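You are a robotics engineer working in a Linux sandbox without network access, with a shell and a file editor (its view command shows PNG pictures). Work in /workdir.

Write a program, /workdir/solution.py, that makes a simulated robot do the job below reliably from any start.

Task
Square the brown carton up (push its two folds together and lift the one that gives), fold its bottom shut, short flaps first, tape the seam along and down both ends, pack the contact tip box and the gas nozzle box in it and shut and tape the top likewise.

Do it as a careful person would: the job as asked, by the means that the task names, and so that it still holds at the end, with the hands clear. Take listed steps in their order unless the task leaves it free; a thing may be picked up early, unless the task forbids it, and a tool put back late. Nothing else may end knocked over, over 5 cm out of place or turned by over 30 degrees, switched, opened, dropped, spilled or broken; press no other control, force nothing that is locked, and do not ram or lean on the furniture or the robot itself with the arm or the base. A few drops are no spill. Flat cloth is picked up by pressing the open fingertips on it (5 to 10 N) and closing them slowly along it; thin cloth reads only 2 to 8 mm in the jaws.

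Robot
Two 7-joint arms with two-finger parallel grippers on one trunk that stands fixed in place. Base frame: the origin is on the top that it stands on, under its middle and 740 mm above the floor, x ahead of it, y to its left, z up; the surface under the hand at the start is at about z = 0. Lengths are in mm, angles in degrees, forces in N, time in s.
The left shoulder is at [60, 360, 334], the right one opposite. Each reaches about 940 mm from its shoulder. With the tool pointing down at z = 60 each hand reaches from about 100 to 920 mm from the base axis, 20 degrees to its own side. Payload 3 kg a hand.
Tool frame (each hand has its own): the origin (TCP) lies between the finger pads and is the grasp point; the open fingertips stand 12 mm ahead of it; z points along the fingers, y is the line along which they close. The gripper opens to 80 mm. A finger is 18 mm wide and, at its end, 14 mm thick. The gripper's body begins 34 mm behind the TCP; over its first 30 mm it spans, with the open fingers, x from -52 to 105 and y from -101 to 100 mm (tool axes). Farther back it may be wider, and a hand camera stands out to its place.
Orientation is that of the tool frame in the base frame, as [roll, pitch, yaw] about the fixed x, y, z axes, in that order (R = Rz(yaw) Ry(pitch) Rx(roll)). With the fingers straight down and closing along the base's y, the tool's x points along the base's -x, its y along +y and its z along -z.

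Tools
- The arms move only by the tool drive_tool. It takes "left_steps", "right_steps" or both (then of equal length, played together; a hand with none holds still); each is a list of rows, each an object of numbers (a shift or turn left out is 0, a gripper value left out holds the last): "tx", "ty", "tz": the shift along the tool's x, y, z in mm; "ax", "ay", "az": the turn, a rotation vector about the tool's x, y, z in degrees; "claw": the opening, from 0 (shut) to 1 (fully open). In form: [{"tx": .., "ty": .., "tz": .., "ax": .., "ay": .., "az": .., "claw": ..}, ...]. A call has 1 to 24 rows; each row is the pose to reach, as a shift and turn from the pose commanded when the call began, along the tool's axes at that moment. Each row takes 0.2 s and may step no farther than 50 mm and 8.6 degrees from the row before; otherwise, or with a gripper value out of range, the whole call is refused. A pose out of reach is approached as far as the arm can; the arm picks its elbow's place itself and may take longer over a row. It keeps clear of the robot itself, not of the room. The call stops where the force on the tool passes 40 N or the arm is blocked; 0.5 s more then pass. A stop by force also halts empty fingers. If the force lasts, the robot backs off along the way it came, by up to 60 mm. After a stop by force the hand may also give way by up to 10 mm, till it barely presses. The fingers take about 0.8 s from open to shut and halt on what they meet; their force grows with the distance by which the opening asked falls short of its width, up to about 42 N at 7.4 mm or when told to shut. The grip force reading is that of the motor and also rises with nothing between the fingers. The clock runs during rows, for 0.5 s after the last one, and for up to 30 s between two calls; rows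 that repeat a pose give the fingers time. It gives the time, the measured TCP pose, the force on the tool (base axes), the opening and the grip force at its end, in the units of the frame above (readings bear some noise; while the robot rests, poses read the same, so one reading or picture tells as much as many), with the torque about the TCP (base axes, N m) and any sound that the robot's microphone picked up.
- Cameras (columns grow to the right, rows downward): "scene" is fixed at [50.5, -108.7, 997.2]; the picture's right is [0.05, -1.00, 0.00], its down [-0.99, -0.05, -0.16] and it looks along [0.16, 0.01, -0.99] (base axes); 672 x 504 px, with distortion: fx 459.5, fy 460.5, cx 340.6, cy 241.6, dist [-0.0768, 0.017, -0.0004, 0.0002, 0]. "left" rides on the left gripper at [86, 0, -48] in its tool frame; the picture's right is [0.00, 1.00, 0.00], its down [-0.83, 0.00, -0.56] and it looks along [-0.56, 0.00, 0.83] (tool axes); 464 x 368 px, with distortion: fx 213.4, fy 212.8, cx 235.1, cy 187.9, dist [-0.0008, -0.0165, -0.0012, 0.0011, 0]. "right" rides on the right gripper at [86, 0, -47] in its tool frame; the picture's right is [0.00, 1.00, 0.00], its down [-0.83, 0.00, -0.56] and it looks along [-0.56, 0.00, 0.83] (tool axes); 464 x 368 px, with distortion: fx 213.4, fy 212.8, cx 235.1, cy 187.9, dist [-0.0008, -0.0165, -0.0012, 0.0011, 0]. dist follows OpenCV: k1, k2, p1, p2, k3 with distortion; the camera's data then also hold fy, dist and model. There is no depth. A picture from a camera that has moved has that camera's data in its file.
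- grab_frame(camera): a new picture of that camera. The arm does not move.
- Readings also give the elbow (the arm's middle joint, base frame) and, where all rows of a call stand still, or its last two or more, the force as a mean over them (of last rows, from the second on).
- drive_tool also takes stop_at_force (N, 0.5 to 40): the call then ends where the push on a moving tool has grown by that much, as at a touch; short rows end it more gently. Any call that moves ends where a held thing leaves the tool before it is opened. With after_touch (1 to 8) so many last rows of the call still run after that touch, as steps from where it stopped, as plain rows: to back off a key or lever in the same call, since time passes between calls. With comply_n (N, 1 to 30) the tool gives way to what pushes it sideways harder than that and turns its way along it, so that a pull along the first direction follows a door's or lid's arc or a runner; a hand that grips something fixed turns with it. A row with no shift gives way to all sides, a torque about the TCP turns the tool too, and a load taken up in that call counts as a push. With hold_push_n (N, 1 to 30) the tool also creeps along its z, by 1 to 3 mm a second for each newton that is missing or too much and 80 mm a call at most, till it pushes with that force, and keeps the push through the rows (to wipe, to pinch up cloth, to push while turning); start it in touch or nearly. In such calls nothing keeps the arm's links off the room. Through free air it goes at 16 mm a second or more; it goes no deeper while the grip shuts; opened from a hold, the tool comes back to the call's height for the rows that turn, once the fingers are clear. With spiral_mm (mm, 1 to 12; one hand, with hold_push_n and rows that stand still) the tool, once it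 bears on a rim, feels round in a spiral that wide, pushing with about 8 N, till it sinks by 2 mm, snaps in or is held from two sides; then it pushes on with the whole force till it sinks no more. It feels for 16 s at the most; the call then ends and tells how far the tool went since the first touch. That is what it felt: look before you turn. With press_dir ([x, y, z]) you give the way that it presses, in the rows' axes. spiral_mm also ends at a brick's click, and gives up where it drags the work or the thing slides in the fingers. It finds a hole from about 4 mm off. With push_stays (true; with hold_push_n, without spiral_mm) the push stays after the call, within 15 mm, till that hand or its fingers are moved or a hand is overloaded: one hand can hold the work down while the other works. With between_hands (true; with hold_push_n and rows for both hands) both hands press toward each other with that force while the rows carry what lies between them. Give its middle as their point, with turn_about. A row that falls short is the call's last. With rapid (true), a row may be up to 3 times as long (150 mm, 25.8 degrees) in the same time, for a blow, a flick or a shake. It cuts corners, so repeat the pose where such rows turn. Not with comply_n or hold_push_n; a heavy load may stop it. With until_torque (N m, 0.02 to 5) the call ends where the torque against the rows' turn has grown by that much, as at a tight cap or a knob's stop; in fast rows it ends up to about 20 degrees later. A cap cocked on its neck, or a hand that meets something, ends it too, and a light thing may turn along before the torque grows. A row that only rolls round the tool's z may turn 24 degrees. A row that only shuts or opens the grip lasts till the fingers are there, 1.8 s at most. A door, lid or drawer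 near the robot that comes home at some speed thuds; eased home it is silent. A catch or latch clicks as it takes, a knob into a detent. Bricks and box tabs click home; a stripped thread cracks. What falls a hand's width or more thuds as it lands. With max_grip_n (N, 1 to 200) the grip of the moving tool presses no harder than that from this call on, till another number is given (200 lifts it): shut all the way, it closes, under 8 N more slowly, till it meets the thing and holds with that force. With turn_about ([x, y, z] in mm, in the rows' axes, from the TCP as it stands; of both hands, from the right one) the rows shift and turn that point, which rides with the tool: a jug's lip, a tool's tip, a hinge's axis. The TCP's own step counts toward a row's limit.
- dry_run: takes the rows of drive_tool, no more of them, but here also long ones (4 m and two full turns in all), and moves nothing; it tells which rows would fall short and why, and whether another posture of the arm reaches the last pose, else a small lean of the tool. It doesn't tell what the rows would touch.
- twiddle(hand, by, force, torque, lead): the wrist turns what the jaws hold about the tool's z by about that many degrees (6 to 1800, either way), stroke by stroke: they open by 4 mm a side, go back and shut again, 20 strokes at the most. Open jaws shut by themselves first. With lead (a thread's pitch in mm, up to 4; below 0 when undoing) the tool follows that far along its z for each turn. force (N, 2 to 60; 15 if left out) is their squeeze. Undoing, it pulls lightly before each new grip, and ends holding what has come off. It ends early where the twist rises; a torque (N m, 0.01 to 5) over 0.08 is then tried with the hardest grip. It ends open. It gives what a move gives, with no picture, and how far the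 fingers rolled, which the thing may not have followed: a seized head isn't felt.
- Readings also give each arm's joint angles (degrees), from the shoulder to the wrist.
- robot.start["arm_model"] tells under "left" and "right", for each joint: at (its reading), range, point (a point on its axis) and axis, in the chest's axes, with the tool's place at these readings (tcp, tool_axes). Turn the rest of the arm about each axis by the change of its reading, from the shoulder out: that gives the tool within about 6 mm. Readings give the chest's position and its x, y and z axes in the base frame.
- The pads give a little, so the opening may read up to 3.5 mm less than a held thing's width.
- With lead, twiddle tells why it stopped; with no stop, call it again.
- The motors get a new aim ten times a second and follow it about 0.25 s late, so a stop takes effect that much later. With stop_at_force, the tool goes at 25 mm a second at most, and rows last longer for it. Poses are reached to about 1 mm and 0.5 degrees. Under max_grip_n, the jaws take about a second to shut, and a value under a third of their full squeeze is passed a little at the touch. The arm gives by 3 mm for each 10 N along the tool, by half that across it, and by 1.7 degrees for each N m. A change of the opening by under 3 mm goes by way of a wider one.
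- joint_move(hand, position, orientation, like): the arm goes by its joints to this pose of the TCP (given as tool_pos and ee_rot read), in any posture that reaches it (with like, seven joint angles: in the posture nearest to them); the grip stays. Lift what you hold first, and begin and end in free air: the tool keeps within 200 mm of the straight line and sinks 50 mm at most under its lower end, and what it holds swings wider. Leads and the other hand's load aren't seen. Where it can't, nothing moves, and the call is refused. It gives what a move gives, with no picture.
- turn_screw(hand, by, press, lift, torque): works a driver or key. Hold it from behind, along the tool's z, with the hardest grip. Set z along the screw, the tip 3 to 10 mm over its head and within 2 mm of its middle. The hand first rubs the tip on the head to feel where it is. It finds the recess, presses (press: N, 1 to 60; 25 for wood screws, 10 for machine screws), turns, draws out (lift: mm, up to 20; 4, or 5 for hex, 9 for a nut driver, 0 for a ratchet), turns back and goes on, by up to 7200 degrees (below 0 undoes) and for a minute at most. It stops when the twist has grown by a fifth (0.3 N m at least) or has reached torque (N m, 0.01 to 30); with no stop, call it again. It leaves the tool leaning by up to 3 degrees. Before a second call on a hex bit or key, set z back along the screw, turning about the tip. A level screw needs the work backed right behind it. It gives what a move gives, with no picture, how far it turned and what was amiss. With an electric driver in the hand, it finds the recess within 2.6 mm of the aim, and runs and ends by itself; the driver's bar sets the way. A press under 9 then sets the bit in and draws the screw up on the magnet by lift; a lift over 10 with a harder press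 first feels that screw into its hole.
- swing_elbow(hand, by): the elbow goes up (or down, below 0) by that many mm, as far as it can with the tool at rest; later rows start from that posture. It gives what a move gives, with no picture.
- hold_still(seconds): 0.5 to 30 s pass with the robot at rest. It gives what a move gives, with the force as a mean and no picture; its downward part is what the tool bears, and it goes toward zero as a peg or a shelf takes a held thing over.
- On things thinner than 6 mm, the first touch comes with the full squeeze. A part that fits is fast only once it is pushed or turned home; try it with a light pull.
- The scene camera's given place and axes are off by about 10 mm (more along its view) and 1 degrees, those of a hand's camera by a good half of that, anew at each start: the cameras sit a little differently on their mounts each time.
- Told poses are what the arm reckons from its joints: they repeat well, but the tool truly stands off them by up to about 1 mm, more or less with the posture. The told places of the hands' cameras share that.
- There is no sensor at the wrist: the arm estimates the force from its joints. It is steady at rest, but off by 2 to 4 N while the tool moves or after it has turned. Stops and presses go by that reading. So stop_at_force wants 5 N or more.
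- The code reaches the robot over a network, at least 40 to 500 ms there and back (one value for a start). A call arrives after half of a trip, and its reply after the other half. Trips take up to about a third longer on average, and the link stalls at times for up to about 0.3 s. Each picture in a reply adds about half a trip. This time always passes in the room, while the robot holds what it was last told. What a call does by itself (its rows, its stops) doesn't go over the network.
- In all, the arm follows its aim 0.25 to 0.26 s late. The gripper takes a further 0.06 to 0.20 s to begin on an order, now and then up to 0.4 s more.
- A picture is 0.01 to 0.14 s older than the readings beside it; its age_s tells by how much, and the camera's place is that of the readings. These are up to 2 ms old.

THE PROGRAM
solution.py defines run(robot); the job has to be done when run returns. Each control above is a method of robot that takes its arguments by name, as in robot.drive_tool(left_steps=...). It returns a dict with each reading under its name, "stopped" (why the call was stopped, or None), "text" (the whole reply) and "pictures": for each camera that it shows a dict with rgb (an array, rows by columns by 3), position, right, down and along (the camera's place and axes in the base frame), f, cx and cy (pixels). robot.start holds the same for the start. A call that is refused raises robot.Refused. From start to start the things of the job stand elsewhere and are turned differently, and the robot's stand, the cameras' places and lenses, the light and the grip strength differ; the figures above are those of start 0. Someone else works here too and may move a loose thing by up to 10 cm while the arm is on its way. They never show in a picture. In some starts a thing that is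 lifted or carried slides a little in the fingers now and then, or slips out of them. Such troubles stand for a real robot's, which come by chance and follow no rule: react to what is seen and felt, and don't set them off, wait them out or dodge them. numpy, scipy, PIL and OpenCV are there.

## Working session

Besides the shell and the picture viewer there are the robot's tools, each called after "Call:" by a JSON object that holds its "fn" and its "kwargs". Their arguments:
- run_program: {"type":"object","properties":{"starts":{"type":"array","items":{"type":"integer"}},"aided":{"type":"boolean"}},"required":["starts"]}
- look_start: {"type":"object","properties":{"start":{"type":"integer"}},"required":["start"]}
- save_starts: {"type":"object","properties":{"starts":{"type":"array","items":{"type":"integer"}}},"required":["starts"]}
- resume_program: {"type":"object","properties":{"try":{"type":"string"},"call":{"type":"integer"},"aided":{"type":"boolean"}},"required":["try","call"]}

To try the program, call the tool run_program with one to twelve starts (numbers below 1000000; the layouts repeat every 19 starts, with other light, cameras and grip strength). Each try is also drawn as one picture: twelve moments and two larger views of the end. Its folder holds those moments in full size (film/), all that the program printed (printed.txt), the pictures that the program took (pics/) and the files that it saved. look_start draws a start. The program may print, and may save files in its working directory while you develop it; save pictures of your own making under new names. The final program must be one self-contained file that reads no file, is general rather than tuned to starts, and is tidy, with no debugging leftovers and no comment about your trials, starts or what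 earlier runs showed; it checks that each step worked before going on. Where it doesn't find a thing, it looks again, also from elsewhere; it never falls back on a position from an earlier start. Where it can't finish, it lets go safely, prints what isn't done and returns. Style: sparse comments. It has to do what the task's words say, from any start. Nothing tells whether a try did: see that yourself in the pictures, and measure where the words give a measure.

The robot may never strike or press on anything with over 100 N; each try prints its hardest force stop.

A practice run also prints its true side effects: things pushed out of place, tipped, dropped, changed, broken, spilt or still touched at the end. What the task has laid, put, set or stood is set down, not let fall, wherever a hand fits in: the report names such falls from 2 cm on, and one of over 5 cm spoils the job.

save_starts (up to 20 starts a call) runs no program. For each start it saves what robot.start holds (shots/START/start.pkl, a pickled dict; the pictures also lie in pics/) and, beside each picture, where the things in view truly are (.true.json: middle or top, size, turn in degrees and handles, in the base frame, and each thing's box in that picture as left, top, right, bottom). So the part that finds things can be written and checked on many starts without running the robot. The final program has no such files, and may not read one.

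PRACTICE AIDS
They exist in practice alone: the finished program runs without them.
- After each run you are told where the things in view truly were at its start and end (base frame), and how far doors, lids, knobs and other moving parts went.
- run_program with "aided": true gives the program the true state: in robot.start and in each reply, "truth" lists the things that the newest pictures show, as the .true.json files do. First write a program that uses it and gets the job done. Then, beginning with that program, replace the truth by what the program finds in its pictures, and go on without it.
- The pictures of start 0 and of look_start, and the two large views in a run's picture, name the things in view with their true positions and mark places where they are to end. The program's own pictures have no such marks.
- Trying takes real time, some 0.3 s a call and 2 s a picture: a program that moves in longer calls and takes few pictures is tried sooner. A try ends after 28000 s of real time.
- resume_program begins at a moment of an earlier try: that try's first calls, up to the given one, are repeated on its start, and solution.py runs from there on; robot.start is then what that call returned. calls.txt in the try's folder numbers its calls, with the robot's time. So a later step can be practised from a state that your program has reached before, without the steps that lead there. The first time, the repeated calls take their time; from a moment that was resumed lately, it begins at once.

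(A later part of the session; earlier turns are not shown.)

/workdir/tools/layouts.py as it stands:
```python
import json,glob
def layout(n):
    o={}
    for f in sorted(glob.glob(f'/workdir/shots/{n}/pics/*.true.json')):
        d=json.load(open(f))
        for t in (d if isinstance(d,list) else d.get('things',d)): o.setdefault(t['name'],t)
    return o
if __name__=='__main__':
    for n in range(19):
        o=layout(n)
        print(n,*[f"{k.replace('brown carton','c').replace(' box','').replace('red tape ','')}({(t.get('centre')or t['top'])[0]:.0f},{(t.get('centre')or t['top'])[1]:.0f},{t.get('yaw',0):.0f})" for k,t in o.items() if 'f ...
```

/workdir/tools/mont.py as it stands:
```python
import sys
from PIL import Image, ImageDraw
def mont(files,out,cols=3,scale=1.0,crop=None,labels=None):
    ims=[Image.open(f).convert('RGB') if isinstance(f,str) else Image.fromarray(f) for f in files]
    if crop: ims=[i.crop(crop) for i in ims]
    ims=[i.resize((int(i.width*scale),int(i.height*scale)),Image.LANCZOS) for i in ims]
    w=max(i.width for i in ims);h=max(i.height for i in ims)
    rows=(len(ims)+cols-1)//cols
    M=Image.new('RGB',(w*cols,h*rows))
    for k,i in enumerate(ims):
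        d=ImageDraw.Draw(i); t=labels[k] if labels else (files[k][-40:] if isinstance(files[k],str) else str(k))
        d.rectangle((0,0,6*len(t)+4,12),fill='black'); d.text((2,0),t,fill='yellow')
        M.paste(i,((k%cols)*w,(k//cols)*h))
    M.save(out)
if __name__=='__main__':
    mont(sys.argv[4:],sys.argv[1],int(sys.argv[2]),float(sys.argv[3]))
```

```bash
cd /workdir; cat src/a_motion.py src/b_arms.py
```

```text
import numpy as np
import cv2
from scipy.optimize import least_squares
from scipy.spatial.transform import Rotation

inv = np.linalg.inv
ARMS = ('left', 'right')
SIDE = {'left': 1, 'right': -1}
OTHER = {'left': 'right', 'right': 'left'}


class Trouble(Exception):
    pass


# ---------------------------------------------------------------- poses

def tr(x=0, y=0, z=0):
    T = np.eye(4)
    T[:3, 3] = x if np.ndim(x) else (x, y, z)
    return T


def rot(vec):
    T = np.eye(4)
    T[:3, :3] = Rotation.from_rotvec(vec, degrees=True).as_matrix()
    return T


def rx(a):
    return rot([a, 0, 0])


def ry(a):
    return rot([0, a, 0])


def rz(a):
    return rot([0, 0, a])


def sin(a):
    return np.sin(np.radians(a))


def cos(a):
    return np.cos(np.radians(a))


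def wrap(a, period=360):
    return (a + period / 2) % period - period / 2


def heading(T):
    return np.degrees(np.arctan2(T[1, 0], T[0, 0]))


def place(x, y, yaw):
    return tr(x, y, 0) @ rz(yaw)


def carry(T, points):
    return np.asarray(points, float) @ T[:3, :3].T + T[:3, 3]


def down(p, yaw, tilt=0, at=(0, 0, 0)):
    """Fingers down, camera facing yaw, hand leaning that way by tilt, tool point `at` on p."""
    return tr(p) @ rz(yaw) @ ry(180 + tilt) @ tr(-np.array(at, float))


def about(T, turn):
    return tr(T[:3, 3]) @ turn @ tr(-T[:3, 3])


def raised(T, dz):
    return tr(0, 0, dz) @ T


def turn_of(T):
    return Rotation.from_matrix(T[:3, :3]).as_rotvec(degrees=True)


def gap(A, B):
    return np.linalg.norm(A[:3, 3] - B[:3, 3]), np.linalg.norm(turn_of(inv(A) @ B))


def mix(A, B, s):
    T = A @ rot(turn_of(inv(A) @ B) * s)
    T[:3, 3] = A[:3, 3] + (B[:3, 3] - A[:3, 3]) * s
    return T


def listed(w):
    return w if isinstance(w, list) else [w]


def rows_of(ways, step, turn):
    """Cuts the arms' waypoint lists into synchronous rows; the first waypoint is left out."""
    n = max(map(len, ways.values()))
    ways = {a: w + w[-1:] * (n - len(w)) for a, w in ways.items()}
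    rows = {a: [] for a in ways}
    for i in range(n - 1):
        gaps = [gap(w[i], w[i + 1]) for w in ways.values()]
        m = 1 + int(max(max(d / step, t / turn) for d, t in gaps) - 1e-6)
        for a, w in ways.items():
            rows[a] += [mix(w[i], w[i + 1], k / m) for k in range(1, m + 1)]
    return rows


# ---------------------------------------------------------------- kinematics

LOW = np.array([-164, -99, -164, 6, -164, -33, -209.])
HIGH = np.array([164, 99, 164, 174, 164, 179, 119.])
REST = np.array([-5, -15, 0, 125, 0, 70, -5.])
LINKS = ((0, 334, 0), (0, 0, -1), (0, 316, 1), (82.5, 0, 1), (-82.5, 384, -1), (0, 0, 1), (88, 0, 1))
FLANGE = tr(0, 0, 207) @ rz(180)


def shoulder(arm):
    return np.array([60, 360 * SIDE[arm], 334.])


def senses(arm):
    m = -SIDE[arm]
    return np.array([m, 1, m, -1, m, -1, m])


def frames(arm, Q):
    """The seven joint frames and the tool frame, for any stack of joint readings."""
    q = np.radians(Q) * senses(arm) + [0, 0, 0, 0, 0, np.pi, 0]
    T, out = tr(60, 360 * SIDE[arm], 0), []
    for i, (a, d, sa) in enumerate(LINKS):
        c, s, ca = np.cos(q[..., i]), np.sin(q[..., i]), 1 - abs(sa)
        A = np.zeros(q.shape[:-1] + (4, 4))
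        A[..., 0, 0], A[..., 0, 1], A[..., 0, 3] = c, -s, a
        A[..., 1, 0], A[..., 1, 1], A[..., 1, 2], A[..., 1, 3] = s * ca, c * ca, -sa, -d * sa
        A[..., 2, 0], A[..., 2, 1], A[..., 2, 2], A[..., 2, 3] = s * sa, c * sa, ca, d * ca
        A[..., 3, 3] = 1
        T = T @ A
        out.append(T)
    return np.stack(out + [T @ FLANGE], -3)


def postures(arm, T, step=6):
    """All joint solutions for a tool pose, sampled over the last joint."""
    m = -SIDE[arm]
    t = np.radians(np.arange(LOW[6] + 3, HIGH[6], step) * m)
    z7 = T[:3, 2]
    x6 = np.outer(np.sin(t), T[:3, 1]) - np.outer(np.cos(t), T[:3, 0])
    D = shoulder(arm) - (T[:3, 3] - 207 * z7 - 88 * x6)
    upper, fore = np.hypot(316, 82.5), np.hypot(384, 82.5)
    out = []
    with np.errstate(invalid='ignore', divide='ignore'):
        inner = np.arccos((upper ** 2 + fore ** 2 - (D * D).sum(1)) / (2 * upper * fore))
        q4 = np.pi + np.arctan2(82.5, 316) + np.arctan2(82.5, 384) - inner
        c4, s4 = np.cos(q4)[:, None], np.sin(q4)[:, None]
        u, w = 82.5 - 82.5 * c4 + 316 * s4, 384 + 316 * c4 + 82.5 * s4
        dx, dy = (D * x6).sum(1), -D @ z7
        for wrist in (1, -1):
            q6 = np.arctan2(dx, dy) + wrist * np.arccos(-w[:, 0] / np.hypot(dx, dy))
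            c6, s6 = np.cos(q6)[:, None], np.sin(q6)[:, None]
            z5, x5 = s6 * x6 - c6 * z7, c6 * x6 + s6 * z7
            x4 = (D + w * z5) / u
            q5 = np.arctan2(-(x4 * np.cross(z5, x5)).sum(1), (x4 * x5).sum(1))
            z3, x3 = c4 * z5 - s4 * x4, c4 * x4 + s4 * z5
            for lean in (1, -1):
                q1 = np.arctan2(lean * z3[:, 1], lean * z3[:, 0])
                q2 = lean * np.arccos(np.clip(z3[:, 2], -1, 1))
                z2 = np.stack([-np.sin(q1), np.cos(q1), 0 * q1], 1)
                q3 = np.arctan2((x3 * z2).sum(1), (x3 * np.cross(z2, z3)).sum(1))
                j6 = (1.5 * np.pi - q6) % (2 * np.pi) - np.pi / 2
                out.append(np.degrees(np.stack([q1 * m, q2, q3 * m, q4, q5 * m, j6, t * m], 1)))
    Q = np.concatenate(out)
    return Q[((Q >= LOW) & (Q <= HIGH)).all(1)]


def track(arm, Q, path):
    """How the joints follow a tool path from each posture in Q: (postures, rows, 7)."""
    Q, out = np.array(Q, float, ndmin=2), []
    for T in path:
        for _ in range(2):
            F = frames(arm, Q)
            axes = F[:, :7, :3, 2] * senses(arm)[:, None]
            Jt = np.concatenate([np.cross(axes, F[:, 7:, :3, 3] - F[:, :7, :3, 3]) / 1000, axes], -1)
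            miss = Rotation.from_matrix(T[:3, :3] @ np.swapaxes(F[:, 7, :3, :3], 1, 2)).as_rotvec()
            e = np.c_[(T[:3, 3] - F[:, 7, :3, 3]) / 1000, miss]
            step = Jt @ np.linalg.solve(np.swapaxes(Jt, 1, 2) @ Jt + 1e-5 * np.eye(6), e[..., None])
            Q = Q + np.degrees(step[..., 0])
        out.append(Q)
    return np.stack(out, 1)


def leeway(Q):
    return np.minimum(Q - LOW, HIGH - Q).min(-1)


# Spheres on the links: frame, centre, radius. From WRIST on they ride with the tool; from HAND on they are the gripper.
BALLS = np.array(
    [(2, 0, 0, -230, 62), (2, 0, 0, -160, 62), (2, 0, 0, -90, 62), (2, 30, 20, -30, 62), (3, 0, 0, -40, 60),
     (3, 0, 0, 40, 60), (3, -60, 60, 10, 60), (4, 0, 0, -280, 60), (4, 0, 10, -220, 58), (4, 0, 55, -165, 40),
     (4, 0, 80, -110, 36), (4, 0, 90, -55, 38), (4, 0, 75, 0, 52), (5, 0, 0, 0, 52), (5, 45, 0, 5, 50),
     (6, 0, 0, -36, 48), (6, 0, 0, 10, 50), (6, 0, 0, 60, 46), (7, 0, 0, -112, 42), (7, -58, 0, -124, 30)]
    + [(7, 0, y, -62, 31) for y in (-72, -36, 0, 36, 72)]
    + [(7, -38, 0, -62, 21), (7, 90, 0, -58, 20), (7, 55, 0, -84, 14), (7, 0, 47, -6, 18), (7, 0, -47, -6, 18)], float)
FORE, WRIST, HAND = 7, 15, 18
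STUMP = np.array([(0, 0, 0, -284, 90), (0, 0, 0, -224, 82), (0, 0, 0, -150, 70), (0, 0, -32, -80, 64), (0, 0, -72, 0, 62),
                  (1, 0, 0, 72, 62), (1, 0, -80, 32, 62)], float)


def balls(arm, Q, load=(), table=BALLS):
    B = np.vstack([table] + [(7, *b) for b in load])
    frame, centre = B[:, 0].astype(int), np.c_[B[:, 1:4], np.ones(len(B))]
    if arm == 'left':
        centre[np.arange(len(B)), 1 + frame % 2] *= np.where(frame < 7, -1, 1)
    return np.einsum('...ij,...j->...i', frames(arm, Q)[..., frame, :3, :], centre), B[:, 4]


def to_segment(C, a, b):
    a = np.array(a, float)
    d = np.array(b) - a
    t = np.clip((C - a) @ d / (d @ d + 1e-9), 0, 1)
    return np.linalg.norm(C - a - t[..., None] * d, axis=-1)


def to_box(C, T, half):
    q = np.abs((C - T[:3, 3]) @ T[:3, :3]) - half
    return np.linalg.norm(np.maximum(q, 0), axis=-1) + np.minimum(q.max(-1), 0)


def apart(C, R, D, S):
    """Least distance between two sets of spheres."""
    d2 = (C * C).sum(-1)[..., :, None] + (D * D).sum(-1)[..., None, :] - 2 * C @ np.swapaxes(D, -1, -2)
    return (np.sqrt(np.maximum(d2, 0)) - R[:, None] - S).min((-1, -2))
# ---------------------------------------------------------------- moving

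POSTS = (((0, 0, 0), (0, 0, 40), 55), ((-100, 0, 98), (45, 0, 98), 30), ((0, 0, 0), (-170, 0, 1000), 30),
         ((-15, 360, 20), (60, 360, 20), 100), ((-15, -360, 20), (60, -360, 20), 100))


class Arms:
    """Plans and makes the moves. `room` and `things` are the boxes to keep clear of."""

    def __init__(self, robot):
        self.robot, self.now = robot, robot.start
        self.aim = {a: self.pose(a) for a in ARMS}
        self.load, self.shunned = {a: [] for a in ARMS}, {a: [] for a in ARMS}
        self.room, self.things, self.target = {}, {}, None
        self.bounds = np.array([[-280, -690], [740, 690.]])
        self.rng = np.random.default_rng(0)

    def pose(self, arm):
        T = tr(self.now[arm + '_tool_pos'])
        T[:3, :3] = Rotation.from_euler('xyz', self.now[arm + '_ee_rot'], degrees=True).as_matrix()
        return T

    def joints(self, arm):
        return np.array(self.now[arm + '_joint angles'], float)

    def force(self, arm):
        return np.array(self.now[arm + '_ft_force'], float)

    def width(self, arm):
        return self.now[arm + '_grip_width']

    def lag(self, arm):
        """How far the tool is held back from its aim (base axes)."""
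        return self.pose(arm)[:3, 3] - self.aim[arm][:3, 3]

    def clearance(self, arm, Q, working=False, other=True):
        """Least distance to everything else; a working hand may touch the table and its target."""
        C, R = balls(arm, Q, self.load[arm])
        n = HAND if working else len(R)
        d = np.minimum(C[..., :2] - self.bounds[0], self.bounds[1] - C[..., :2]).min(-1)
        for a, b, radius in POSTS:
            d = np.minimum(d, to_segment(C, a, b) - radius)
        for box in self.room.values():
            d = np.minimum(d, to_box(C, *box))
        d[..., :n] = np.minimum(d[..., :n], C[..., :n, 2])
        for name, boxes in self.things.items():
            m = WRIST if working and name == self.target else len(R)
            for box in boxes:
                d[..., :m] = np.minimum(d[..., :m], to_box(C[..., :m, :], *box) + 20 * (np.arange(m) >= n))
        d = np.minimum((d - R).min(-1), apart(C[..., 13:, :], R[13:], C[..., :3, :], R[:3]))
        d = np.minimum(d, apart(C[..., 9:, :], R[9:], *balls(arm, Q, table=STUMP)) - 18)
        q = self.joints(OTHER[arm])
        d = np.minimum(d, apart(C, R, *balls(OTHER[arm], q, table=STUMP)) - 22)
        return np.minimum(d, apart(C, R, *balls(OTHER[arm], q, self.load[OTHER[arm]])) - 8) if other else d

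    def merit(self, arm, P, other):
        """Worst of joint leeway (degrees) and clearance (in 2 mm) along tracked paths."""
        jump = np.abs(np.diff(P, axis=1, prepend=P[:, :1])).max((1, 2))
        return np.minimum(np.minimum(leeway(P).min(1), (44 - jump) / 2.5), self.clearance(arm, P, True, other).min(1) / 2)

    def options(self, arm, path, other):
        """Joint paths along a tool path, the best first."""
        Q = postures(arm, path[0])
        if len(Q):
            Q = Q[(leeway(Q) > 1) & (self.clearance(arm, Q, True, other) > -20)]
        q = self.joints(arm)
        d, t = gap(self.aim[arm], path[0])
        if d < 400 and t < 120:
            lead = track(arm, q, rows_of({arm: [self.aim[arm], path[0]]}, 30, 8)[arm])
            if leeway(lead).min() > 1:
                Q = np.vstack([Q, lead[:, -1]])
        if not len(Q):
            return np.zeros(0), np.zeros((0, len(path), 7))
        P = track(arm, Q, path)
        miss = np.abs(frames(arm, P)[..., 7, :3, 3] - np.array(path)[:, :3, 3]).max((1, 2))
        merit = np.where(miss < 3, self.merit(arm, P, other), -50)
        value = np.minimum(merit, 12 + merit / 10) - np.abs(P[:, 0] - q).max(1) / 90 * np.clip(merit / 12, 0, 1)
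        for bad in self.shunned[arm]:
            value -= 8 * (np.abs(P[:, 0] - bad).max(1) < 25)
        order = np.argsort(-value)[:40]
        return value[order] + 1, P[order]

    def choose(self, ways):
        """The postures from which the arms can best follow these ways together, and their worth."""
        rows = rows_of({a: w[:1] + w for a, w in ways.items()}, 30, 9)
        found = {a: self.options(a, rows[a], len(ways) == 1) for a in ways}
        if not all(len(v) for v, _ in found.values()):
            return -99, None
        if len(ways) == 1:
            (arm, (value, P)), = found.items()
            return value[0], {arm: P[0]}
        (lv, LP), (rv, RP) = found['left'], found['right']
        (LC, LR), (RC, RR) = balls('left', LP, self.load['left']), balls('right', RP, self.load['right'])
        best = (-99, 0, 0)
        for i in range(len(lv)):
            if lv[i] + 3 < best[0]:
                break
            room = np.minimum(apart(LC[i, :, :WRIST], LR[:WRIST], RC, RR),
                              apart(LC[i], LR, RC[:, :, :WRIST], RR[:WRIST])).min(1) / 2
            value = np.minimum(np.minimum(rv, lv[i]), room) + (np.minimum(rv, 14) + min(lv[i], 14)) / 10
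            best = max(best, (value.max(), i, value.argmax()))
        return best[0] - 1, {'left': LP[best[1]], 'right': RP[best[2]]}

    def free(self, arm, A, B, ends):
        """What share of each straight joint move from A to B stays clear; less is asked near the two ends."""
        A, B = np.broadcast_arrays(np.array(A, ndmin=2), np.array(B, ndmin=2))
        n = int(np.abs(A - B).max() / 5) + 1
        share, live = np.zeros(len(A)), np.arange(len(A))
        for first in range(1, n + 1, 4):
            s = np.arange(first, min(first + 4, n + 1)) / n
            L = A[live, None] + (B - A)[live, None] * s[:, None]
            need = np.full(L.shape[:2], 30.)
            for q, have in ends:
                need = np.minimum(need, have - 3 + np.abs(L - q).max(-1) / 3)
            count = np.cumprod(self.clearance(arm, L) >= need, 1).sum(1)
            share[live] = (first - 1 + count) / n
            live = live[count == len(s)]
            if not len(live):
                break
        return share

    def exits(self, arm, q, ends):
        """Clear ways out of a posture on which the tool rises and draws away from its shoulder."""
        T, found = frames(arm, q)[7], []
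        out = (T[:3, 3] - shoulder(arm)) * [1, 1, 0]
        out /= np.linalg.norm(out)
        for way in ((0, 0, 1), out + (0, 0, 1), out + (0, 0, .3), (1, 0, .4), -T[:3, 2]):
            P = np.vstack([q, track(arm, q, [tr(np.array(way) * d) @ T for d in range(25, 201, 25)])[0, 1::2]])
            n = np.cumprod((self.free(arm, P[:-1], P[1:], ends) == 1) & (leeway(P[1:]) > 3)).sum()
            found += [list(P[:k + 1]) for k in range(1, n + 1)]
        return found

    def route(self, arm, goal):
        """Joint waypoints to the goal, from two random trees that grow toward each other."""
        start = self.joints(arm)
        ends = [(q, self.clearance(arm, q)) for q in (start, goal)]
        if self.free(arm, start, goal, ends)[0] == 1:
            return [start, goal]
        weight = np.array([1, 1.5, 1, 1.5, .5, .5, .3])
        trees = [[[q]] + self.exits(arm, q, ends) for q in (start, goal)]
        for spread in (0, 20, 30, 30, 40, 40, 50, 50, 60, 60, 70, 70, 70):
            for tree in trees if spread else ():
                roots = [tree[i * (i % 4 > 0)] for i in self.rng.integers(len(tree), size=120)]
                A = np.array([r[-1] for r in roots])
                B = A + (REST - A) * self.rng.uniform(-1, 1, (len(A), 1)).clip(0) * [.6, 1, 1, 1, 1, 1, .2]
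                B = np.clip(B + self.rng.uniform(-1, 1, A.shape) * spread / weight.clip(.6), LOW + 8, HIGH - 8)
                share = self.free(arm, A, B, ends)
                tree += [r + [a + (b - a) * s] for r, a, b, s in zip(roots, A, B, share) if s > .3]
            tips = [np.array([r[-1] for r in tree]) for tree in trees]
            cost = [np.array([np.linalg.norm(np.diff(r, axis=0) * weight, axis=1).sum() for r in t]) for t in trees]
            total = (cost[0][:, None] + cost[1]) * 15 / max(spread, 15)
            total += np.linalg.norm((tips[0][:, None] - tips[1]) * weight, axis=-1)
            total *= self.rng.uniform(1, 1 + spread / 50, total.shape)
            I, J = np.unravel_index(np.argsort(total, axis=None)[:300], total.shape)
            ok = self.free(arm, tips[0][I], tips[1][J], ends) == 1
            if ok.any():
                way, short = trees[0][I[ok.argmax()]] + trees[1][J[ok.argmax()]][::-1], [start]
                while len(way) > 1:
                    seen = self.free(arm, way[0], way[1:], ends) == 1
                    way = way[1 + max(np.flatnonzero(seen), default=0):]
                    short.append(way[0])
                return short
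        return None

    def swing(self, arm, A, B):
        """One straight joint move, in pieces if the robot will not take it whole; False if it ends elsewhere."""
        span = np.abs(B - A).max()
        P = frames(arm, A + (B - A) * np.linspace(0, 1, 12)[:, None])[:, 7]
        p = P[:, :3, 3]
        if to_segment(p, p[0], p[-1]).max() < 150 and min(p[0, 2], p[-1, 2]) - p[:, 2].min() < 35:
            angles = Rotation.from_matrix(P[-1, :3, :3]).as_euler('xyz', degrees=True)
            try:
                self.now = self.robot.joint_move(hand=arm, position=p[-1].tolist(), orientation=angles.tolist(),
                                                 like=B.tolist())
                self.aim[arm] = P[-1] if gap(P[-1], self.pose(arm))[0] < 4 else self.pose(arm)
                span = 0
            except self.robot.Refused:
                if span < 30:
                    self.drive(**{arm: list(P[2::3])})
                    span = 0
        if span:
            return self.swing(arm, A, (A + B) / 2) and self.swing(arm, self.joints(arm), B)
        if self.now['stopped']:
            raise Trouble(f'the {arm} arm ran into something')
        return np.abs(self.joints(arm) - B).max() < 15

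    def reach(self, arm, goal):
        """Takes the arm to a posture through free air."""
        for _ in range(4):
            if np.abs(self.joints(arm) - goal).max() < 1:
                return True
            way = self.route(arm, goal)
            if way is None:
                return False
            if all(self.swing(arm, self.joints(arm), B) for B in way[1:]):
                return True
        return False

    def enter(self, goals):
        """Takes the arms to these postures, the one with more room first; a posture that fails is shunned."""
        for arm in sorted(goals, key=lambda a: -self.clearance(a, goals[a])):
            other = OTHER[arm]
            blocked = self.clearance(arm, goals[arm]) < min(20, self.clearance(arm, goals[arm], other=False))
            if blocked and np.abs(self.joints(other) - goals.get(other, REST)).max() > 15 or not self.reach(arm, goals[arm]):
                if not (self.reach(other, REST) and self.reach(arm, goals[arm]) and self.reach(other, goals.get(other, REST))):
                    self.shunned[arm].append(goals[arm])
                    return False
        return True

    def select(self, write, variants, enough=11):
        """The variant of a script that the arms follow best, its worth and their joint paths.

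        A script is a list of stages, each the arguments of a drive or a check to call; the first gives the start."""
        found = [(None, -99, None)]
        for variant in variants:
            script = write(*variant)
            ways = {a: [script[0][a]] for a in ARMS if a in script[0]}
            for stage in script[1:]:
                if not callable(stage):
                    parts = {a: listed(stage.get(a, w[-1])) for a, w in ways.items()}
                    for a, part in parts.items():
                        ways[a] += part + part[-1:] * (max(map(len, parts.values())) - len(part))
            found.append((variant, *self.choose(ways)))
            if found[-1][1] > enough:
                break
        return max(found, key=lambda f: f[1])

    def perform(self, write, variants, enough=11):
        """Plays the best variant, written anew after each check; None if a check or a drive fails."""
        for _ in range(4):
            variant, worth, plan = self.select(write, variants, enough)
            if worth < -2:
                raise Trouble('the arms cannot follow the planned move')
            script = write(*variant)
            if 'claw' in script[0]:
                self.drive(claw=script[0]['claw'], **{a: self.aim[a] for a in plan})
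            if self.enter({a: P[0] for a, P in plan.items()}):
                break
        else:
            raise Trouble('no free way for the arms')
        self.shunned = {a: [] for a in ARMS}
        for i in range(1, len(script)):
            if not (script[i]() if callable(script[i]) else self.drive(**script[i])):
                if not callable(script[i]) and not self.now['stopped']:
                    self.shunned = {a: [plan[a][0]] if a in plan else [] for a in ARMS}
                return None
            if callable(script[i]):
                script = write(*variant)
        return variant

    def drive(self, step=40, turn=8, claw=None, dwell=0, **more):
        """Drives left= and/or right= through their waypoints; False if stopped on the way."""
        ways = {a: more.pop(a) for a in ARMS if a in more}
        rows = rows_of({a: [self.aim[a]] + listed(w) for a, w in ways.items()}, step, turn)
        rows = {a: r + r[-1:] * dwell for a, r in rows.items()}
        for i in range(0, max(map(len, rows.values())), 24):
            steps = {}
            for a, r in rows.items():
                moves = [inv(self.aim[a]) @ T for T in r[i:i + 24]]
                grip = {} if claw is None else {'claw': (claw[a] if isinstance(claw, dict) else claw) / 80}
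                steps[a + '_steps'] = [dict(zip(('tx', 'ty', 'tz', 'ax', 'ay', 'az'),
                                                np.r_[D[:3, 3], turn_of(D)].tolist()), **grip) for D in moves]
            self.now = self.robot.drive_tool(**steps, **more)
            for a, r in rows.items():
                self.aim[a] = r[i:i + 24][-1]
            if self.now['stopped'] or any(gap(self.pose(a), self.aim[a])[0] > 20 for a in rows):
                self.aim.update({a: self.pose(a) for a in rows})
                return 'stop_at_force' in more
        return True

    def grip(self, arm, width, **more):
        self.drive(claw=width, **{arm: self.aim[arm]}, **more)
        return self.width(arm)
```

```bash
cd /workdir; cat src/c_vision.py; cat tools/sm.sh tools/lg.sh tools/replay.py
```

```text
# ---------------------------------------------------------------- seeing

CAMERAS = ('scene', 'left', 'right')
CELL = 4


def ramp(x, low, high):
    return np.clip((x - low) / (high - low), 0, 1)


def colours(rgb):
    """How much each pixel looks like each material, with the bench as the white balance."""
    red, green, blue = np.moveaxis(100 * np.log(cv2.GaussianBlur(rgb, (0, 0), .9) + 6), 2, 0)
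    warm, tint = (red - blue) / 2, green - (red + blue) / 2
    bench = np.array([-2.5, 12])
    for _ in range(4):
        near = (np.abs(warm - bench[0]) < 9) & (tint > .6 * bench[1]) & (tint < 26)
        if near.mean() < .04:
            break
        bench = np.median(warm[near][::5]), np.clip(np.median(tint[near][::5]), 8, 18)
    warm -= bench[0] + 2.5
    plain = ramp(np.abs(warm + 2), 15, 9)
    kinds = {'bench': plain * ramp(tint, .35 * bench[1], .7 * bench[1]) * ramp(tint, 36, 28),
             'card': ramp(warm, 10, 17) * ramp(tint, -16, -8) * ramp(tint, 38, 28),
             'red': ramp(-tint - .4 * warm, -1, 4) * ramp(warm, 6, 12), 'warmth': warm,
             'yellow': ramp(tint - .45 * warm, -1, 4) * ramp(warm, 14, 24), 'blue': ramp(warm, -20, -34)}
    kinds['card'] *= 1 - kinds['yellow'] * ramp(tint, 12, 18)
    white = ramp(warm, 22, 14) * (1 - kinds['bench']) * ramp(green, 425, 460)
    kinds.update(flat=kinds['card'] * ramp(warm, 48, 38), roll=np.minimum(kinds['card'] + kinds['red'], 1),
                 paper=1 - kinds['bench'], ground=np.maximum(kinds['bench'], kinds['card'] * ramp(warm, 48, 38)))
    kinds.update({k + ' box': np.minimum(kinds[k] + white, 1) for k in ('blue', 'yellow')})
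    return {k: v.astype(np.float32) for k, v in kinds.items()}


def sample(image, u, mode=cv2.INTER_LINEAR):
    grid = u.astype(np.float32).reshape(-1, u.shape[-2], 2)
    values = cv2.remap(image, grid, None, mode, borderMode=cv2.BORDER_REPLICATE)
    return values.reshape(u.shape[:-1] + image.shape[2:])


class View:
    """A picture, with the correction of its camera's mount and the depth at which the robot hides things."""

    def __init__(self, camera, picture, mount, centres, radii):
        self.camera, self.picture, self.mount = camera, picture, mount
        self.told = np.eye(4)
        self.told[:3] = np.transpose([picture[k] for k in ('right', 'down', 'along', 'position')])
        rgb = np.asarray(picture['rgb'], np.float32)
        self.rgb, self.kinds, self.size = cv2.GaussianBlur(rgb, (0, 0), .7), colours(rgb), np.array(rgb.shape[1::-1])
        self.focus = np.array([picture['f'], picture.get('fy', picture['f'])])
        self.middle = np.array([picture['cx'], picture['cy']])
        self.lens = np.array(picture.get('dist', np.zeros(5)), float)
        grid = np.stack(np.meshgrid(*[np.arange(0., n + 6, 6) for n in self.size]), -1)
        rays = np.dstack([(grid - self.middle) / self.focus, np.ones(grid.shape[:2])])
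        C = carry(inv(self.pose()), centres)
        along = rays / np.linalg.norm(rays, axis=2, keepdims=True) @ C.T
        far = (C * C).sum(1)
        hit = (far - along ** 2 < radii ** 2) & (along > 0) & (far > (radii + 15) ** 2)
        self.depth = np.where(hit, along, 1e4).min(2).astype(np.float32)

    def pose(self):
        return self.told @ tr(self.mount[:3]) @ rot(self.mount[3:])

    def pixels(self, C):
        x, y = np.moveaxis(C[..., :2] / np.maximum(C[..., 2:], 1), -1, 0)
        (k1, k2, p1, p2, k3), (fx, fy), (cx, cy) = self.lens.tolist(), self.focus.tolist(), self.middle.tolist()
        r = np.minimum(x * x + y * y, 2.5)
        g = 1 + r * (k1 + r * (k2 + r * k3))
        return np.stack([cx + fx * (x * g + 2 * p1 * x * y + p2 * (r + 2 * x * x)),
                         cy + fy * (y * g + 2 * p2 * x * y + p1 * (r + 2 * y * y))], -1).clip(-999, 9999)

    def project(self, points):
        """Pixels of these points, how far they are, and which of them are in plain view."""
        back = inv(self.pose()).astype(points.dtype)
        C = points @ back[:3, :3].T + back[:3, 3]
        u, far = self.pixels(C), np.sqrt(np.einsum('...i,...i', C, C))
        inside = (C[..., 2] > 10) & (np.minimum(u[..., 0], u[..., 1]) > 2) & (u[..., 0] < self.size[0] - 3) & (u[..., 1] < self.size[1] - 3)
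        return u, far, inside & (sample(self.depth, u / 6, cv2.INTER_NEAREST) > far)


def rectangle(length, width, x=0, y=0):
    return np.array([(1, 1), (-1, 1), (-1, -1), (1, -1)]) * (length / 2, width / 2) + (x, y)


def disc(radius, x=0, y=0, n=32):
    return np.c_[cos(np.arange(n) * 360 / n), sin(np.arange(n) * 360 / n)] * radius + (x, y)


class Prism:
    """A convex upright part of a thing, with points along its edges and the two faces that meet at each."""

    def __init__(self, kind, plan, low, high, step=7):
        self.kind, self.plan, self.low, self.high = kind, plan, low, high
        sides = np.roll(plan, -1, 0) - plan
        out = np.c_[sides[:, 1], -sides[:, 0], 0 * sides[:, 0]] / np.linalg.norm(sides, axis=1)[:, None]
        self.normals = np.vstack([out, (0, 0, -1), (0, 0, 1)])
        self.offsets = np.r_[(out[:, :2] * plan).sum(1), -low, high]
        rows = []
        for i, (a, b) in enumerate(zip(plan, plan + sides)):
            for A, B, other in (((*a, low), (*b, low), -2), ((*a, high), (*b, high), -1), ((*a, low), (*a, high), (i - 1) % len(plan))):
                d = np.subtract(B, A)
                n = int(round(np.linalg.norm(d) / step))
                rows += [(A + d * (k + .5) / n, d / np.linalg.norm(d), out[i], self.normals[other]) for k in range(n)]
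        self.points, self.tangents, self.first, self.second = np.reshape(rows, (-1, 4, 3)).transpose(1, 0, 2)

    def entry(self, eye, rays):
        """How far each ray goes before it enters the part."""
        slope = rays @ self.normals.T
        t = (self.offsets - self.normals @ eye) / np.where(np.abs(slope) < 1e-9, 1e-9, slope)
        near, far = np.where(slope < 0, t, -1e9).max(1), np.where(slope < 0, 1e9, t).min(1)
        return np.where((near < far) & (far > 0), near, np.inf)


def contour(view, parts, T):
    """The points of a thing's outline that this view shows: each with its way along, its way out and its part."""
    eye, found = carry(inv(T), view.pose()[:3, 3]), []
    for k, part in enumerate(parts):
        to_eye = eye - part.points
        a, b = (part.first * to_eye).sum(1, keepdims=True), (part.second * to_eye).sum(1, keepdims=True)
        keep = (a * b < 0)[:, 0]
        out = (part.first * np.abs(b) + part.second * np.abs(a))[keep]
        out /= np.linalg.norm(out, axis=1, keepdims=True)
        far = np.linalg.norm(to_eye[keep], axis=1, keepdims=True)
        rays = out * 2.5 / view.focus[0] - to_eye[keep] / far
        clear = np.ones(len(rays), bool)
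        for other in parts:
            if other is not part:
                clear &= other.entry(eye, rays) > (1e8 if other.kind == part.kind else far[:, 0] - 6)
        found.append(np.c_[part.points[keep], part.tangents[keep], out, np.full(len(out), k)][clear])
    found = np.vstack(found)
    return found[view.project(carry(T, found[:, :3]))[2]] if len(found) else found


def measure(view, parts, T, points, reach):
    """For outline points: the picture's normal, the way to the best edge along it, and that edge's strength."""
    u, along, out = (view.project(carry(T, points[:, :3] + d))[0] for d in (0, points[:, 3:6], points[:, 6:9]))
    normal = (along - u)[:, ::-1] * (1, -1)
    normal /= np.linalg.norm(normal, axis=1, keepdims=True) * np.sign((normal * (out - u)).sum(1, keepdims=True)) + 1e-9
    steps = np.arange(-int(reach) - 4, int(reach) + 5.)
    line = u[:, None] + steps[:, None] * normal[:, None]
    fits = np.zeros((len(u), len(steps) - 6))
    for k in np.unique(points[:, 9]).astype(int):
        kind, mine = parts[k].kind, points[:, 9] == k
        inner = sample(view.kinds[kind], line[mine])
        outer = sample(view.kinds['ground'], line[mine]) if 'box' in kind else 1 - inner
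        fits[mine] = np.maximum(inner[:, :-6], inner[:, 1:-5]) * np.maximum(outer[:, 6:], outer[:, 5:-1])
    rgb = sample(view.rgb, line)
    change = rgb[:, 4:-2] - rgb[:, 2:-4]
    change = np.linalg.norm(change - .6 * change.mean(2, keepdims=True), axis=2)
    worth = (np.sqrt(change) * fits * np.exp(-(steps[3:-3] / reach) ** 2))[:, 1:-1]
    worth *= (change[:, 1:-1] >= change[:, 2:]) & (change[:, 1:-1] > change[:, :-2])
    i, best = np.arange(len(u)), worth.argmax(1) + 1
    a, b, c = (change[i, best + d] for d in (-1, 0, 1))
    offset = steps[3 + best] + np.clip((c - a) / (2 * (2 * b - a - c) + 1e-6), -.5, .5)
    return normal, offset, ramp(fits[i, best], .2, .6) * (worth.max(1) > 0)


def fit(views, parts, frame, spread, knowledge=None, reaches=(12, 9, 6, 4, 3, 3)):
    """Moves a thing, whose pose is frame(values), till its outline lies on the pictures' edges.

    With knowledge (the information matrix of the mounts) it corrects the mounts too. It returns the values, the share
    and number of outline points that found an edge, and the mounts' change with their new information matrix."""
    n, m = len(spread), 6 * len(CAMERAS)
    size = n + m + len(views)
    prior = np.diag(np.r_[1 / np.square(spread), np.full(m, 1e6), np.full(len(views), 2)])
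    if knowledge is not None:
        prior[n:n + m, n:n + m] = knowledge
    x, before = np.zeros(size), [v.mount for v in views]
    for reach in reaches:
        H, g, met, count = prior.copy(), -prior @ x, np.zeros(len(parts)), np.zeros(len(parts))
        T = frame(x[:n])
        moved = np.array([frame(x[:n] + d) for d in np.eye(n) * .1])
        for k, view in enumerate(views):
            at = n + 6 * CAMERAS.index(view.camera)
            view.mount = before[k] + x[at:at + 6]
            points = contour(view, parts, T)
            if len(points) < 4:
                continue
            normal, offset, strength = measure(view, parts, T, points, reach)
            offset -= x[n + m + k]
            back = inv(view.pose())
            C = carry(back @ T, points[:, :3])
            shifted = [carry(back @ M, points[:, :3]) for M in moved] + [C - d * .1 for d in np.eye(3)]
            shifted += [C - np.cross(d, C) * np.radians(.1) for d in np.eye(3)]
            J = np.zeros((len(C), size))
            J[:, np.r_[:n, at:at + 6]] = ((view.pixels(np.array(shifted)) - view.pixels(C)) * normal).sum(2).T * 10
            J[:, n + m + k] = 1
            weight = strength / (1 + (offset / (reach / 2.5)) ** 2) ** 2
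            sharp = min(1, np.linalg.norm(view.focus) / np.median(C[:, 2]))
            weight *= sharp * min(1, 100 / len(C))
            H, g = H + (J.T * weight) @ J, g + J.T @ (weight * offset)
            np.add.at(met, points[:, 9].astype(int), sharp * strength * (np.abs(offset) < 1.8))
            np.add.at(count, points[:, 9].astype(int), sharp)
        x += np.linalg.solve(H, g)
    for view, mount in zip(views, before):
        view.mount = mount
    share = np.mean([a / (b + 3) for a, b, part in zip(met, count, parts) if len(part.points)])
    return x[:n], share, count.sum(), x[n:n + m], inv(inv(H)[n:n + m, n:n + m])


class Chart:
    """The pictures laid on the bench as seen from above."""

    def __init__(self, views, low, high):
        self.views = views
        self.cells = np.stack(np.meshgrid(*map(np.arange, low, high, (CELL, CELL)), indexing='ij'), -1).astype(np.float32)

    def layer(self, z):
        return np.dstack([self.cells, np.full(self.cells.shape[:2], z, np.float32)])

    def evidence(self, kind, low, high, unseen=0):
        """From -1 to 1: whether that material fills the column between these heights."""
        total, weights = .02 * unseen, .02
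        for view in self.views:
            u, far, seen = view.project(self.layer(low))
            top, _, top_seen = (u, far, seen) if high == low else view.project(self.layer(high))
            share = np.minimum(np.where(seen, sample(view.kinds[kind], u), 1), np.where(top_seen, sample(view.kinds[kind], top), 1))
            weight = (seen | top_seen) * np.minimum(view.focus[0] / far, 1) ** 2
            total, weights = total + weight * (2 * share - 1), weights + weight
        return (total / weights).astype(np.float32)

    def match(self, terms, yaws, bonus=0):
        """The best pose for terms of (evidence, plan, weight of the plan's surround), and its score."""
        best = (-9, None)
        for yaw in yaws:
            score = bonus
            for evidence, plan, surround in terms:
                corners = plan @ rz(yaw)[:2, :2].T / CELL
                r = int(np.abs(corners).max()) + 5
                inner = cv2.fillConvexPoly(np.zeros((2 * r + 1,) * 2, np.uint8), ((corners[:, ::-1] + r) * 16).astype(np.int32), 1, 8, 4)
                ring = cv2.dilate(inner, np.ones((7, 7), np.uint8)) - inner
                kernel = inner / inner.sum() - surround * ring / ring.sum()
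                score = score + cv2.filter2D(evidence, -1, kernel, borderType=cv2.BORDER_CONSTANT) / (1 + surround) / len(terms)
            i = np.unravel_index(score.argmax(), score.shape)
            if score[i] > best[0]:
                best = (score[i], place(*self.cells[i], yaw))
        return best[::-1]
#!/bin/bash
# summary of a log: sm.sh RUN START [max lines]
grep -E "=====|see#|hold#|TAPE|TROUBLE|FAIL|flaps|carton [0-9]|trim|edge|REFUSED|swing|cpu|Stopped|The carton|Error|>" /workdir/runs/$1_start$2/log.txt | cut -c1-${4:-150} | head -${3:-60}
# lg.sh RUN START FROM TO : log lines between two patterns
f=$(ls -d /workdir/runs/$1_start$2)/log.txt; sed -n "/$3/,/${4:-ZZZZ}/p" $f | sed 's/  */ /g;s/\[ /[/g;s/brown carton/c/g;s/stopped in row/STOP/;s/; the commanded.*//' | if [ -z "$Q" ]; then sed 's/ q\[[^]]*\]//'; else cat; fi | cut -c1-${W:-150}
exec(open('/workdir/tools/dev.py').read())
from mont import mont
class Tape:
    """plays saved looks"""
    def __init__(s,d):s.d=d;s.start=d['now']
    def grab_frame(s,camera):return {'pictures':s.d['pics']}
def load(run):return [pickle.load(open(f,'rb')) for f in sorted(glob.glob(f'/workdir/runs/{run}/look*.pkl'))]
def use(e,d):e.robot.d=d;e.now=d['now']
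def draw(v,parts,T,s=1,col=(255,0,255)):
    im=cv2.resize(np.asarray(v.picture['rgb'],'u1'),None,fx=s,fy=s,interpolation=cv2.INTER_CUBIC) if not isinstance(s,tuple) else s[0]
    if isinstance(s,tuple):s=s[1]
    P=contour(v,parts,T)
    if len(P):
        for u in v.project(carry(T,P[:,:3]))[0]:cv2.circle(im,tuple(((u+.5)*s-.5).round().astype(int).tolist()),1 if s>1 else 0,col,-1)
    return im
def err(A,B,per=360):return '%5.1f %5.1f %5.1f'%(*(A[:2,3]-B[:2,3]),wrap(heading(A)-heading(B),per))
def calibrated(run,truth=True):
    """Eyes with mounts from the pads and from the true places"""
    D=load(run);e=Eyes(Tape(D[0]))
    for cam in ARMS:
        V=[]
        for d in D:
            if cam in d['pics'] and d['now'][cam+'_grip_width']>78.5 and len(d['pics'])==3 and len(V)<5:use(e,d);V+=e.look(cam)
        e.sight_pads(cam,V)
    for d in D:
        if d['what']==CARTON and len(d['pics'])==3 and (d['stance']=='flat' or truth and d['stance'] in RIM):
            use(e,d);e.stance,e.flaps=d['stance'],d['flaps'].copy();f=e.flaps.copy();p=true_pose(d['truth'],CARTON,e);e.flaps=f
            if p is None:continue
            x,share,count,change,K=fit(e.look(*CAMERAS),e.shape(CARTON),lambda x:p@place(*x[:3])@shear(1,x[3]),(.7,.7,.5,2) if truth else (40,40,20,.01),e.knowledge)
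            if share>.6:e.mounts+=change.reshape(-1,6);e.knowledge=K
    return D,e
def at_look(run,k):
    """Eyes as they were at look k (1-based) of a watched run"""
    d=pickle.load(open(f'/workdir/runs/{run}/look{k:03d}.pkl','rb'));e=Job(Tape(d));e.mounts=d['mounts'].copy();e.knowledge=d['knowledge'];e.stance,e.flaps=d['stance'],d['flaps'].copy()
    e.hold,e.held=d['hold'],d['held']
    for n,T in d['at'].items():e.note(n,T)
    return e,d,e.look(*d['pics'])
```

```bash
cd /workdir; cat > solution.py <<'E'
def run(robot):
    g={'__name__':'x'};exec(open('/workdir/tools/dev.py').read(),g)
    g['watched'](robot,99,1900)
E
sed -n 256,301p src/d_eyes.py
```

```text
    def survey(self):
        """Looks the bench over from high up and notes all that is on it."""
        self.room['unseen'] = (tr(500, 0, 130), np.array([330, 900, 130]))
        views = [v for k in range(len(LOOKOUTS)) for v in self.lookout(k) if v.camera != 'scene' or k == 1]
        for arm in ARMS:
            self.sight_pads(arm, views)
        chart = Chart(views, (-460, -860), (800, 860))
        for name in (CARTON, GUN, *BOXES):
            if not self.find(name, views, chart):
                self.search(name)
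        self.chart_bench(chart)
        del self.room['unseen']

    def search(self, name, needed=True):
        """Looks for a thing all over the bench, from here and from the lookouts."""
        for k in (None, 2, 0, 1):
            views = self.look(*CAMERAS) if k is None else self.lookout(k)
            if self.find(name, views, Chart(views, (-200, -760), (self.edge + 40, 760))):
                return True
        if needed:
            raise Trouble(f'cannot see the {name}')

    def view_script(self, arm, turn, far):
        T = self.at[CARTON]
        high = {'flat': 230, 'lying': 300, 'bottom up': 340, 'upright': 290}[self.stance]
        return [{arm: tr(T[:3, 3]) @ rz(SIDE[arm] * turn) @ down([far, 0, high], 180, -10), 'claw': 80}]

    def suppose(self, stance, pose):
        if stance != self.stance:
            self.stance, self.flaps = stance, np.full(4, 90. * (stance == 'bottom up' and self.stance == 'upright'))
        self.note(CARTON, pose)

    def watch(self, *guesses):
        """Looks at the carton from both sides; of several guesses at its stance and pose, keeps the first that fits."""
        guesses = guesses or [(self.stance, self.at[CARTON])]
        self.suppose(*guesses[0])
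        for arm in sorted(ARMS, key=lambda a: np.linalg.norm(self.aim[a][:2, 3] - self.at[CARTON][:2, 3])):
            self.perform(self.view_script, [(arm, turn, far) for turn, far in ((60, 220), (45, 220), (75, 200), (45, 280))], 6)
        views = self.look(*CAMERAS)
        for guess in guesses:
            self.suppose(*guess)
            if self.find(CARTON, views):
                return
        self.suppose(*guesses[0])
        self.search(CARTON)
```

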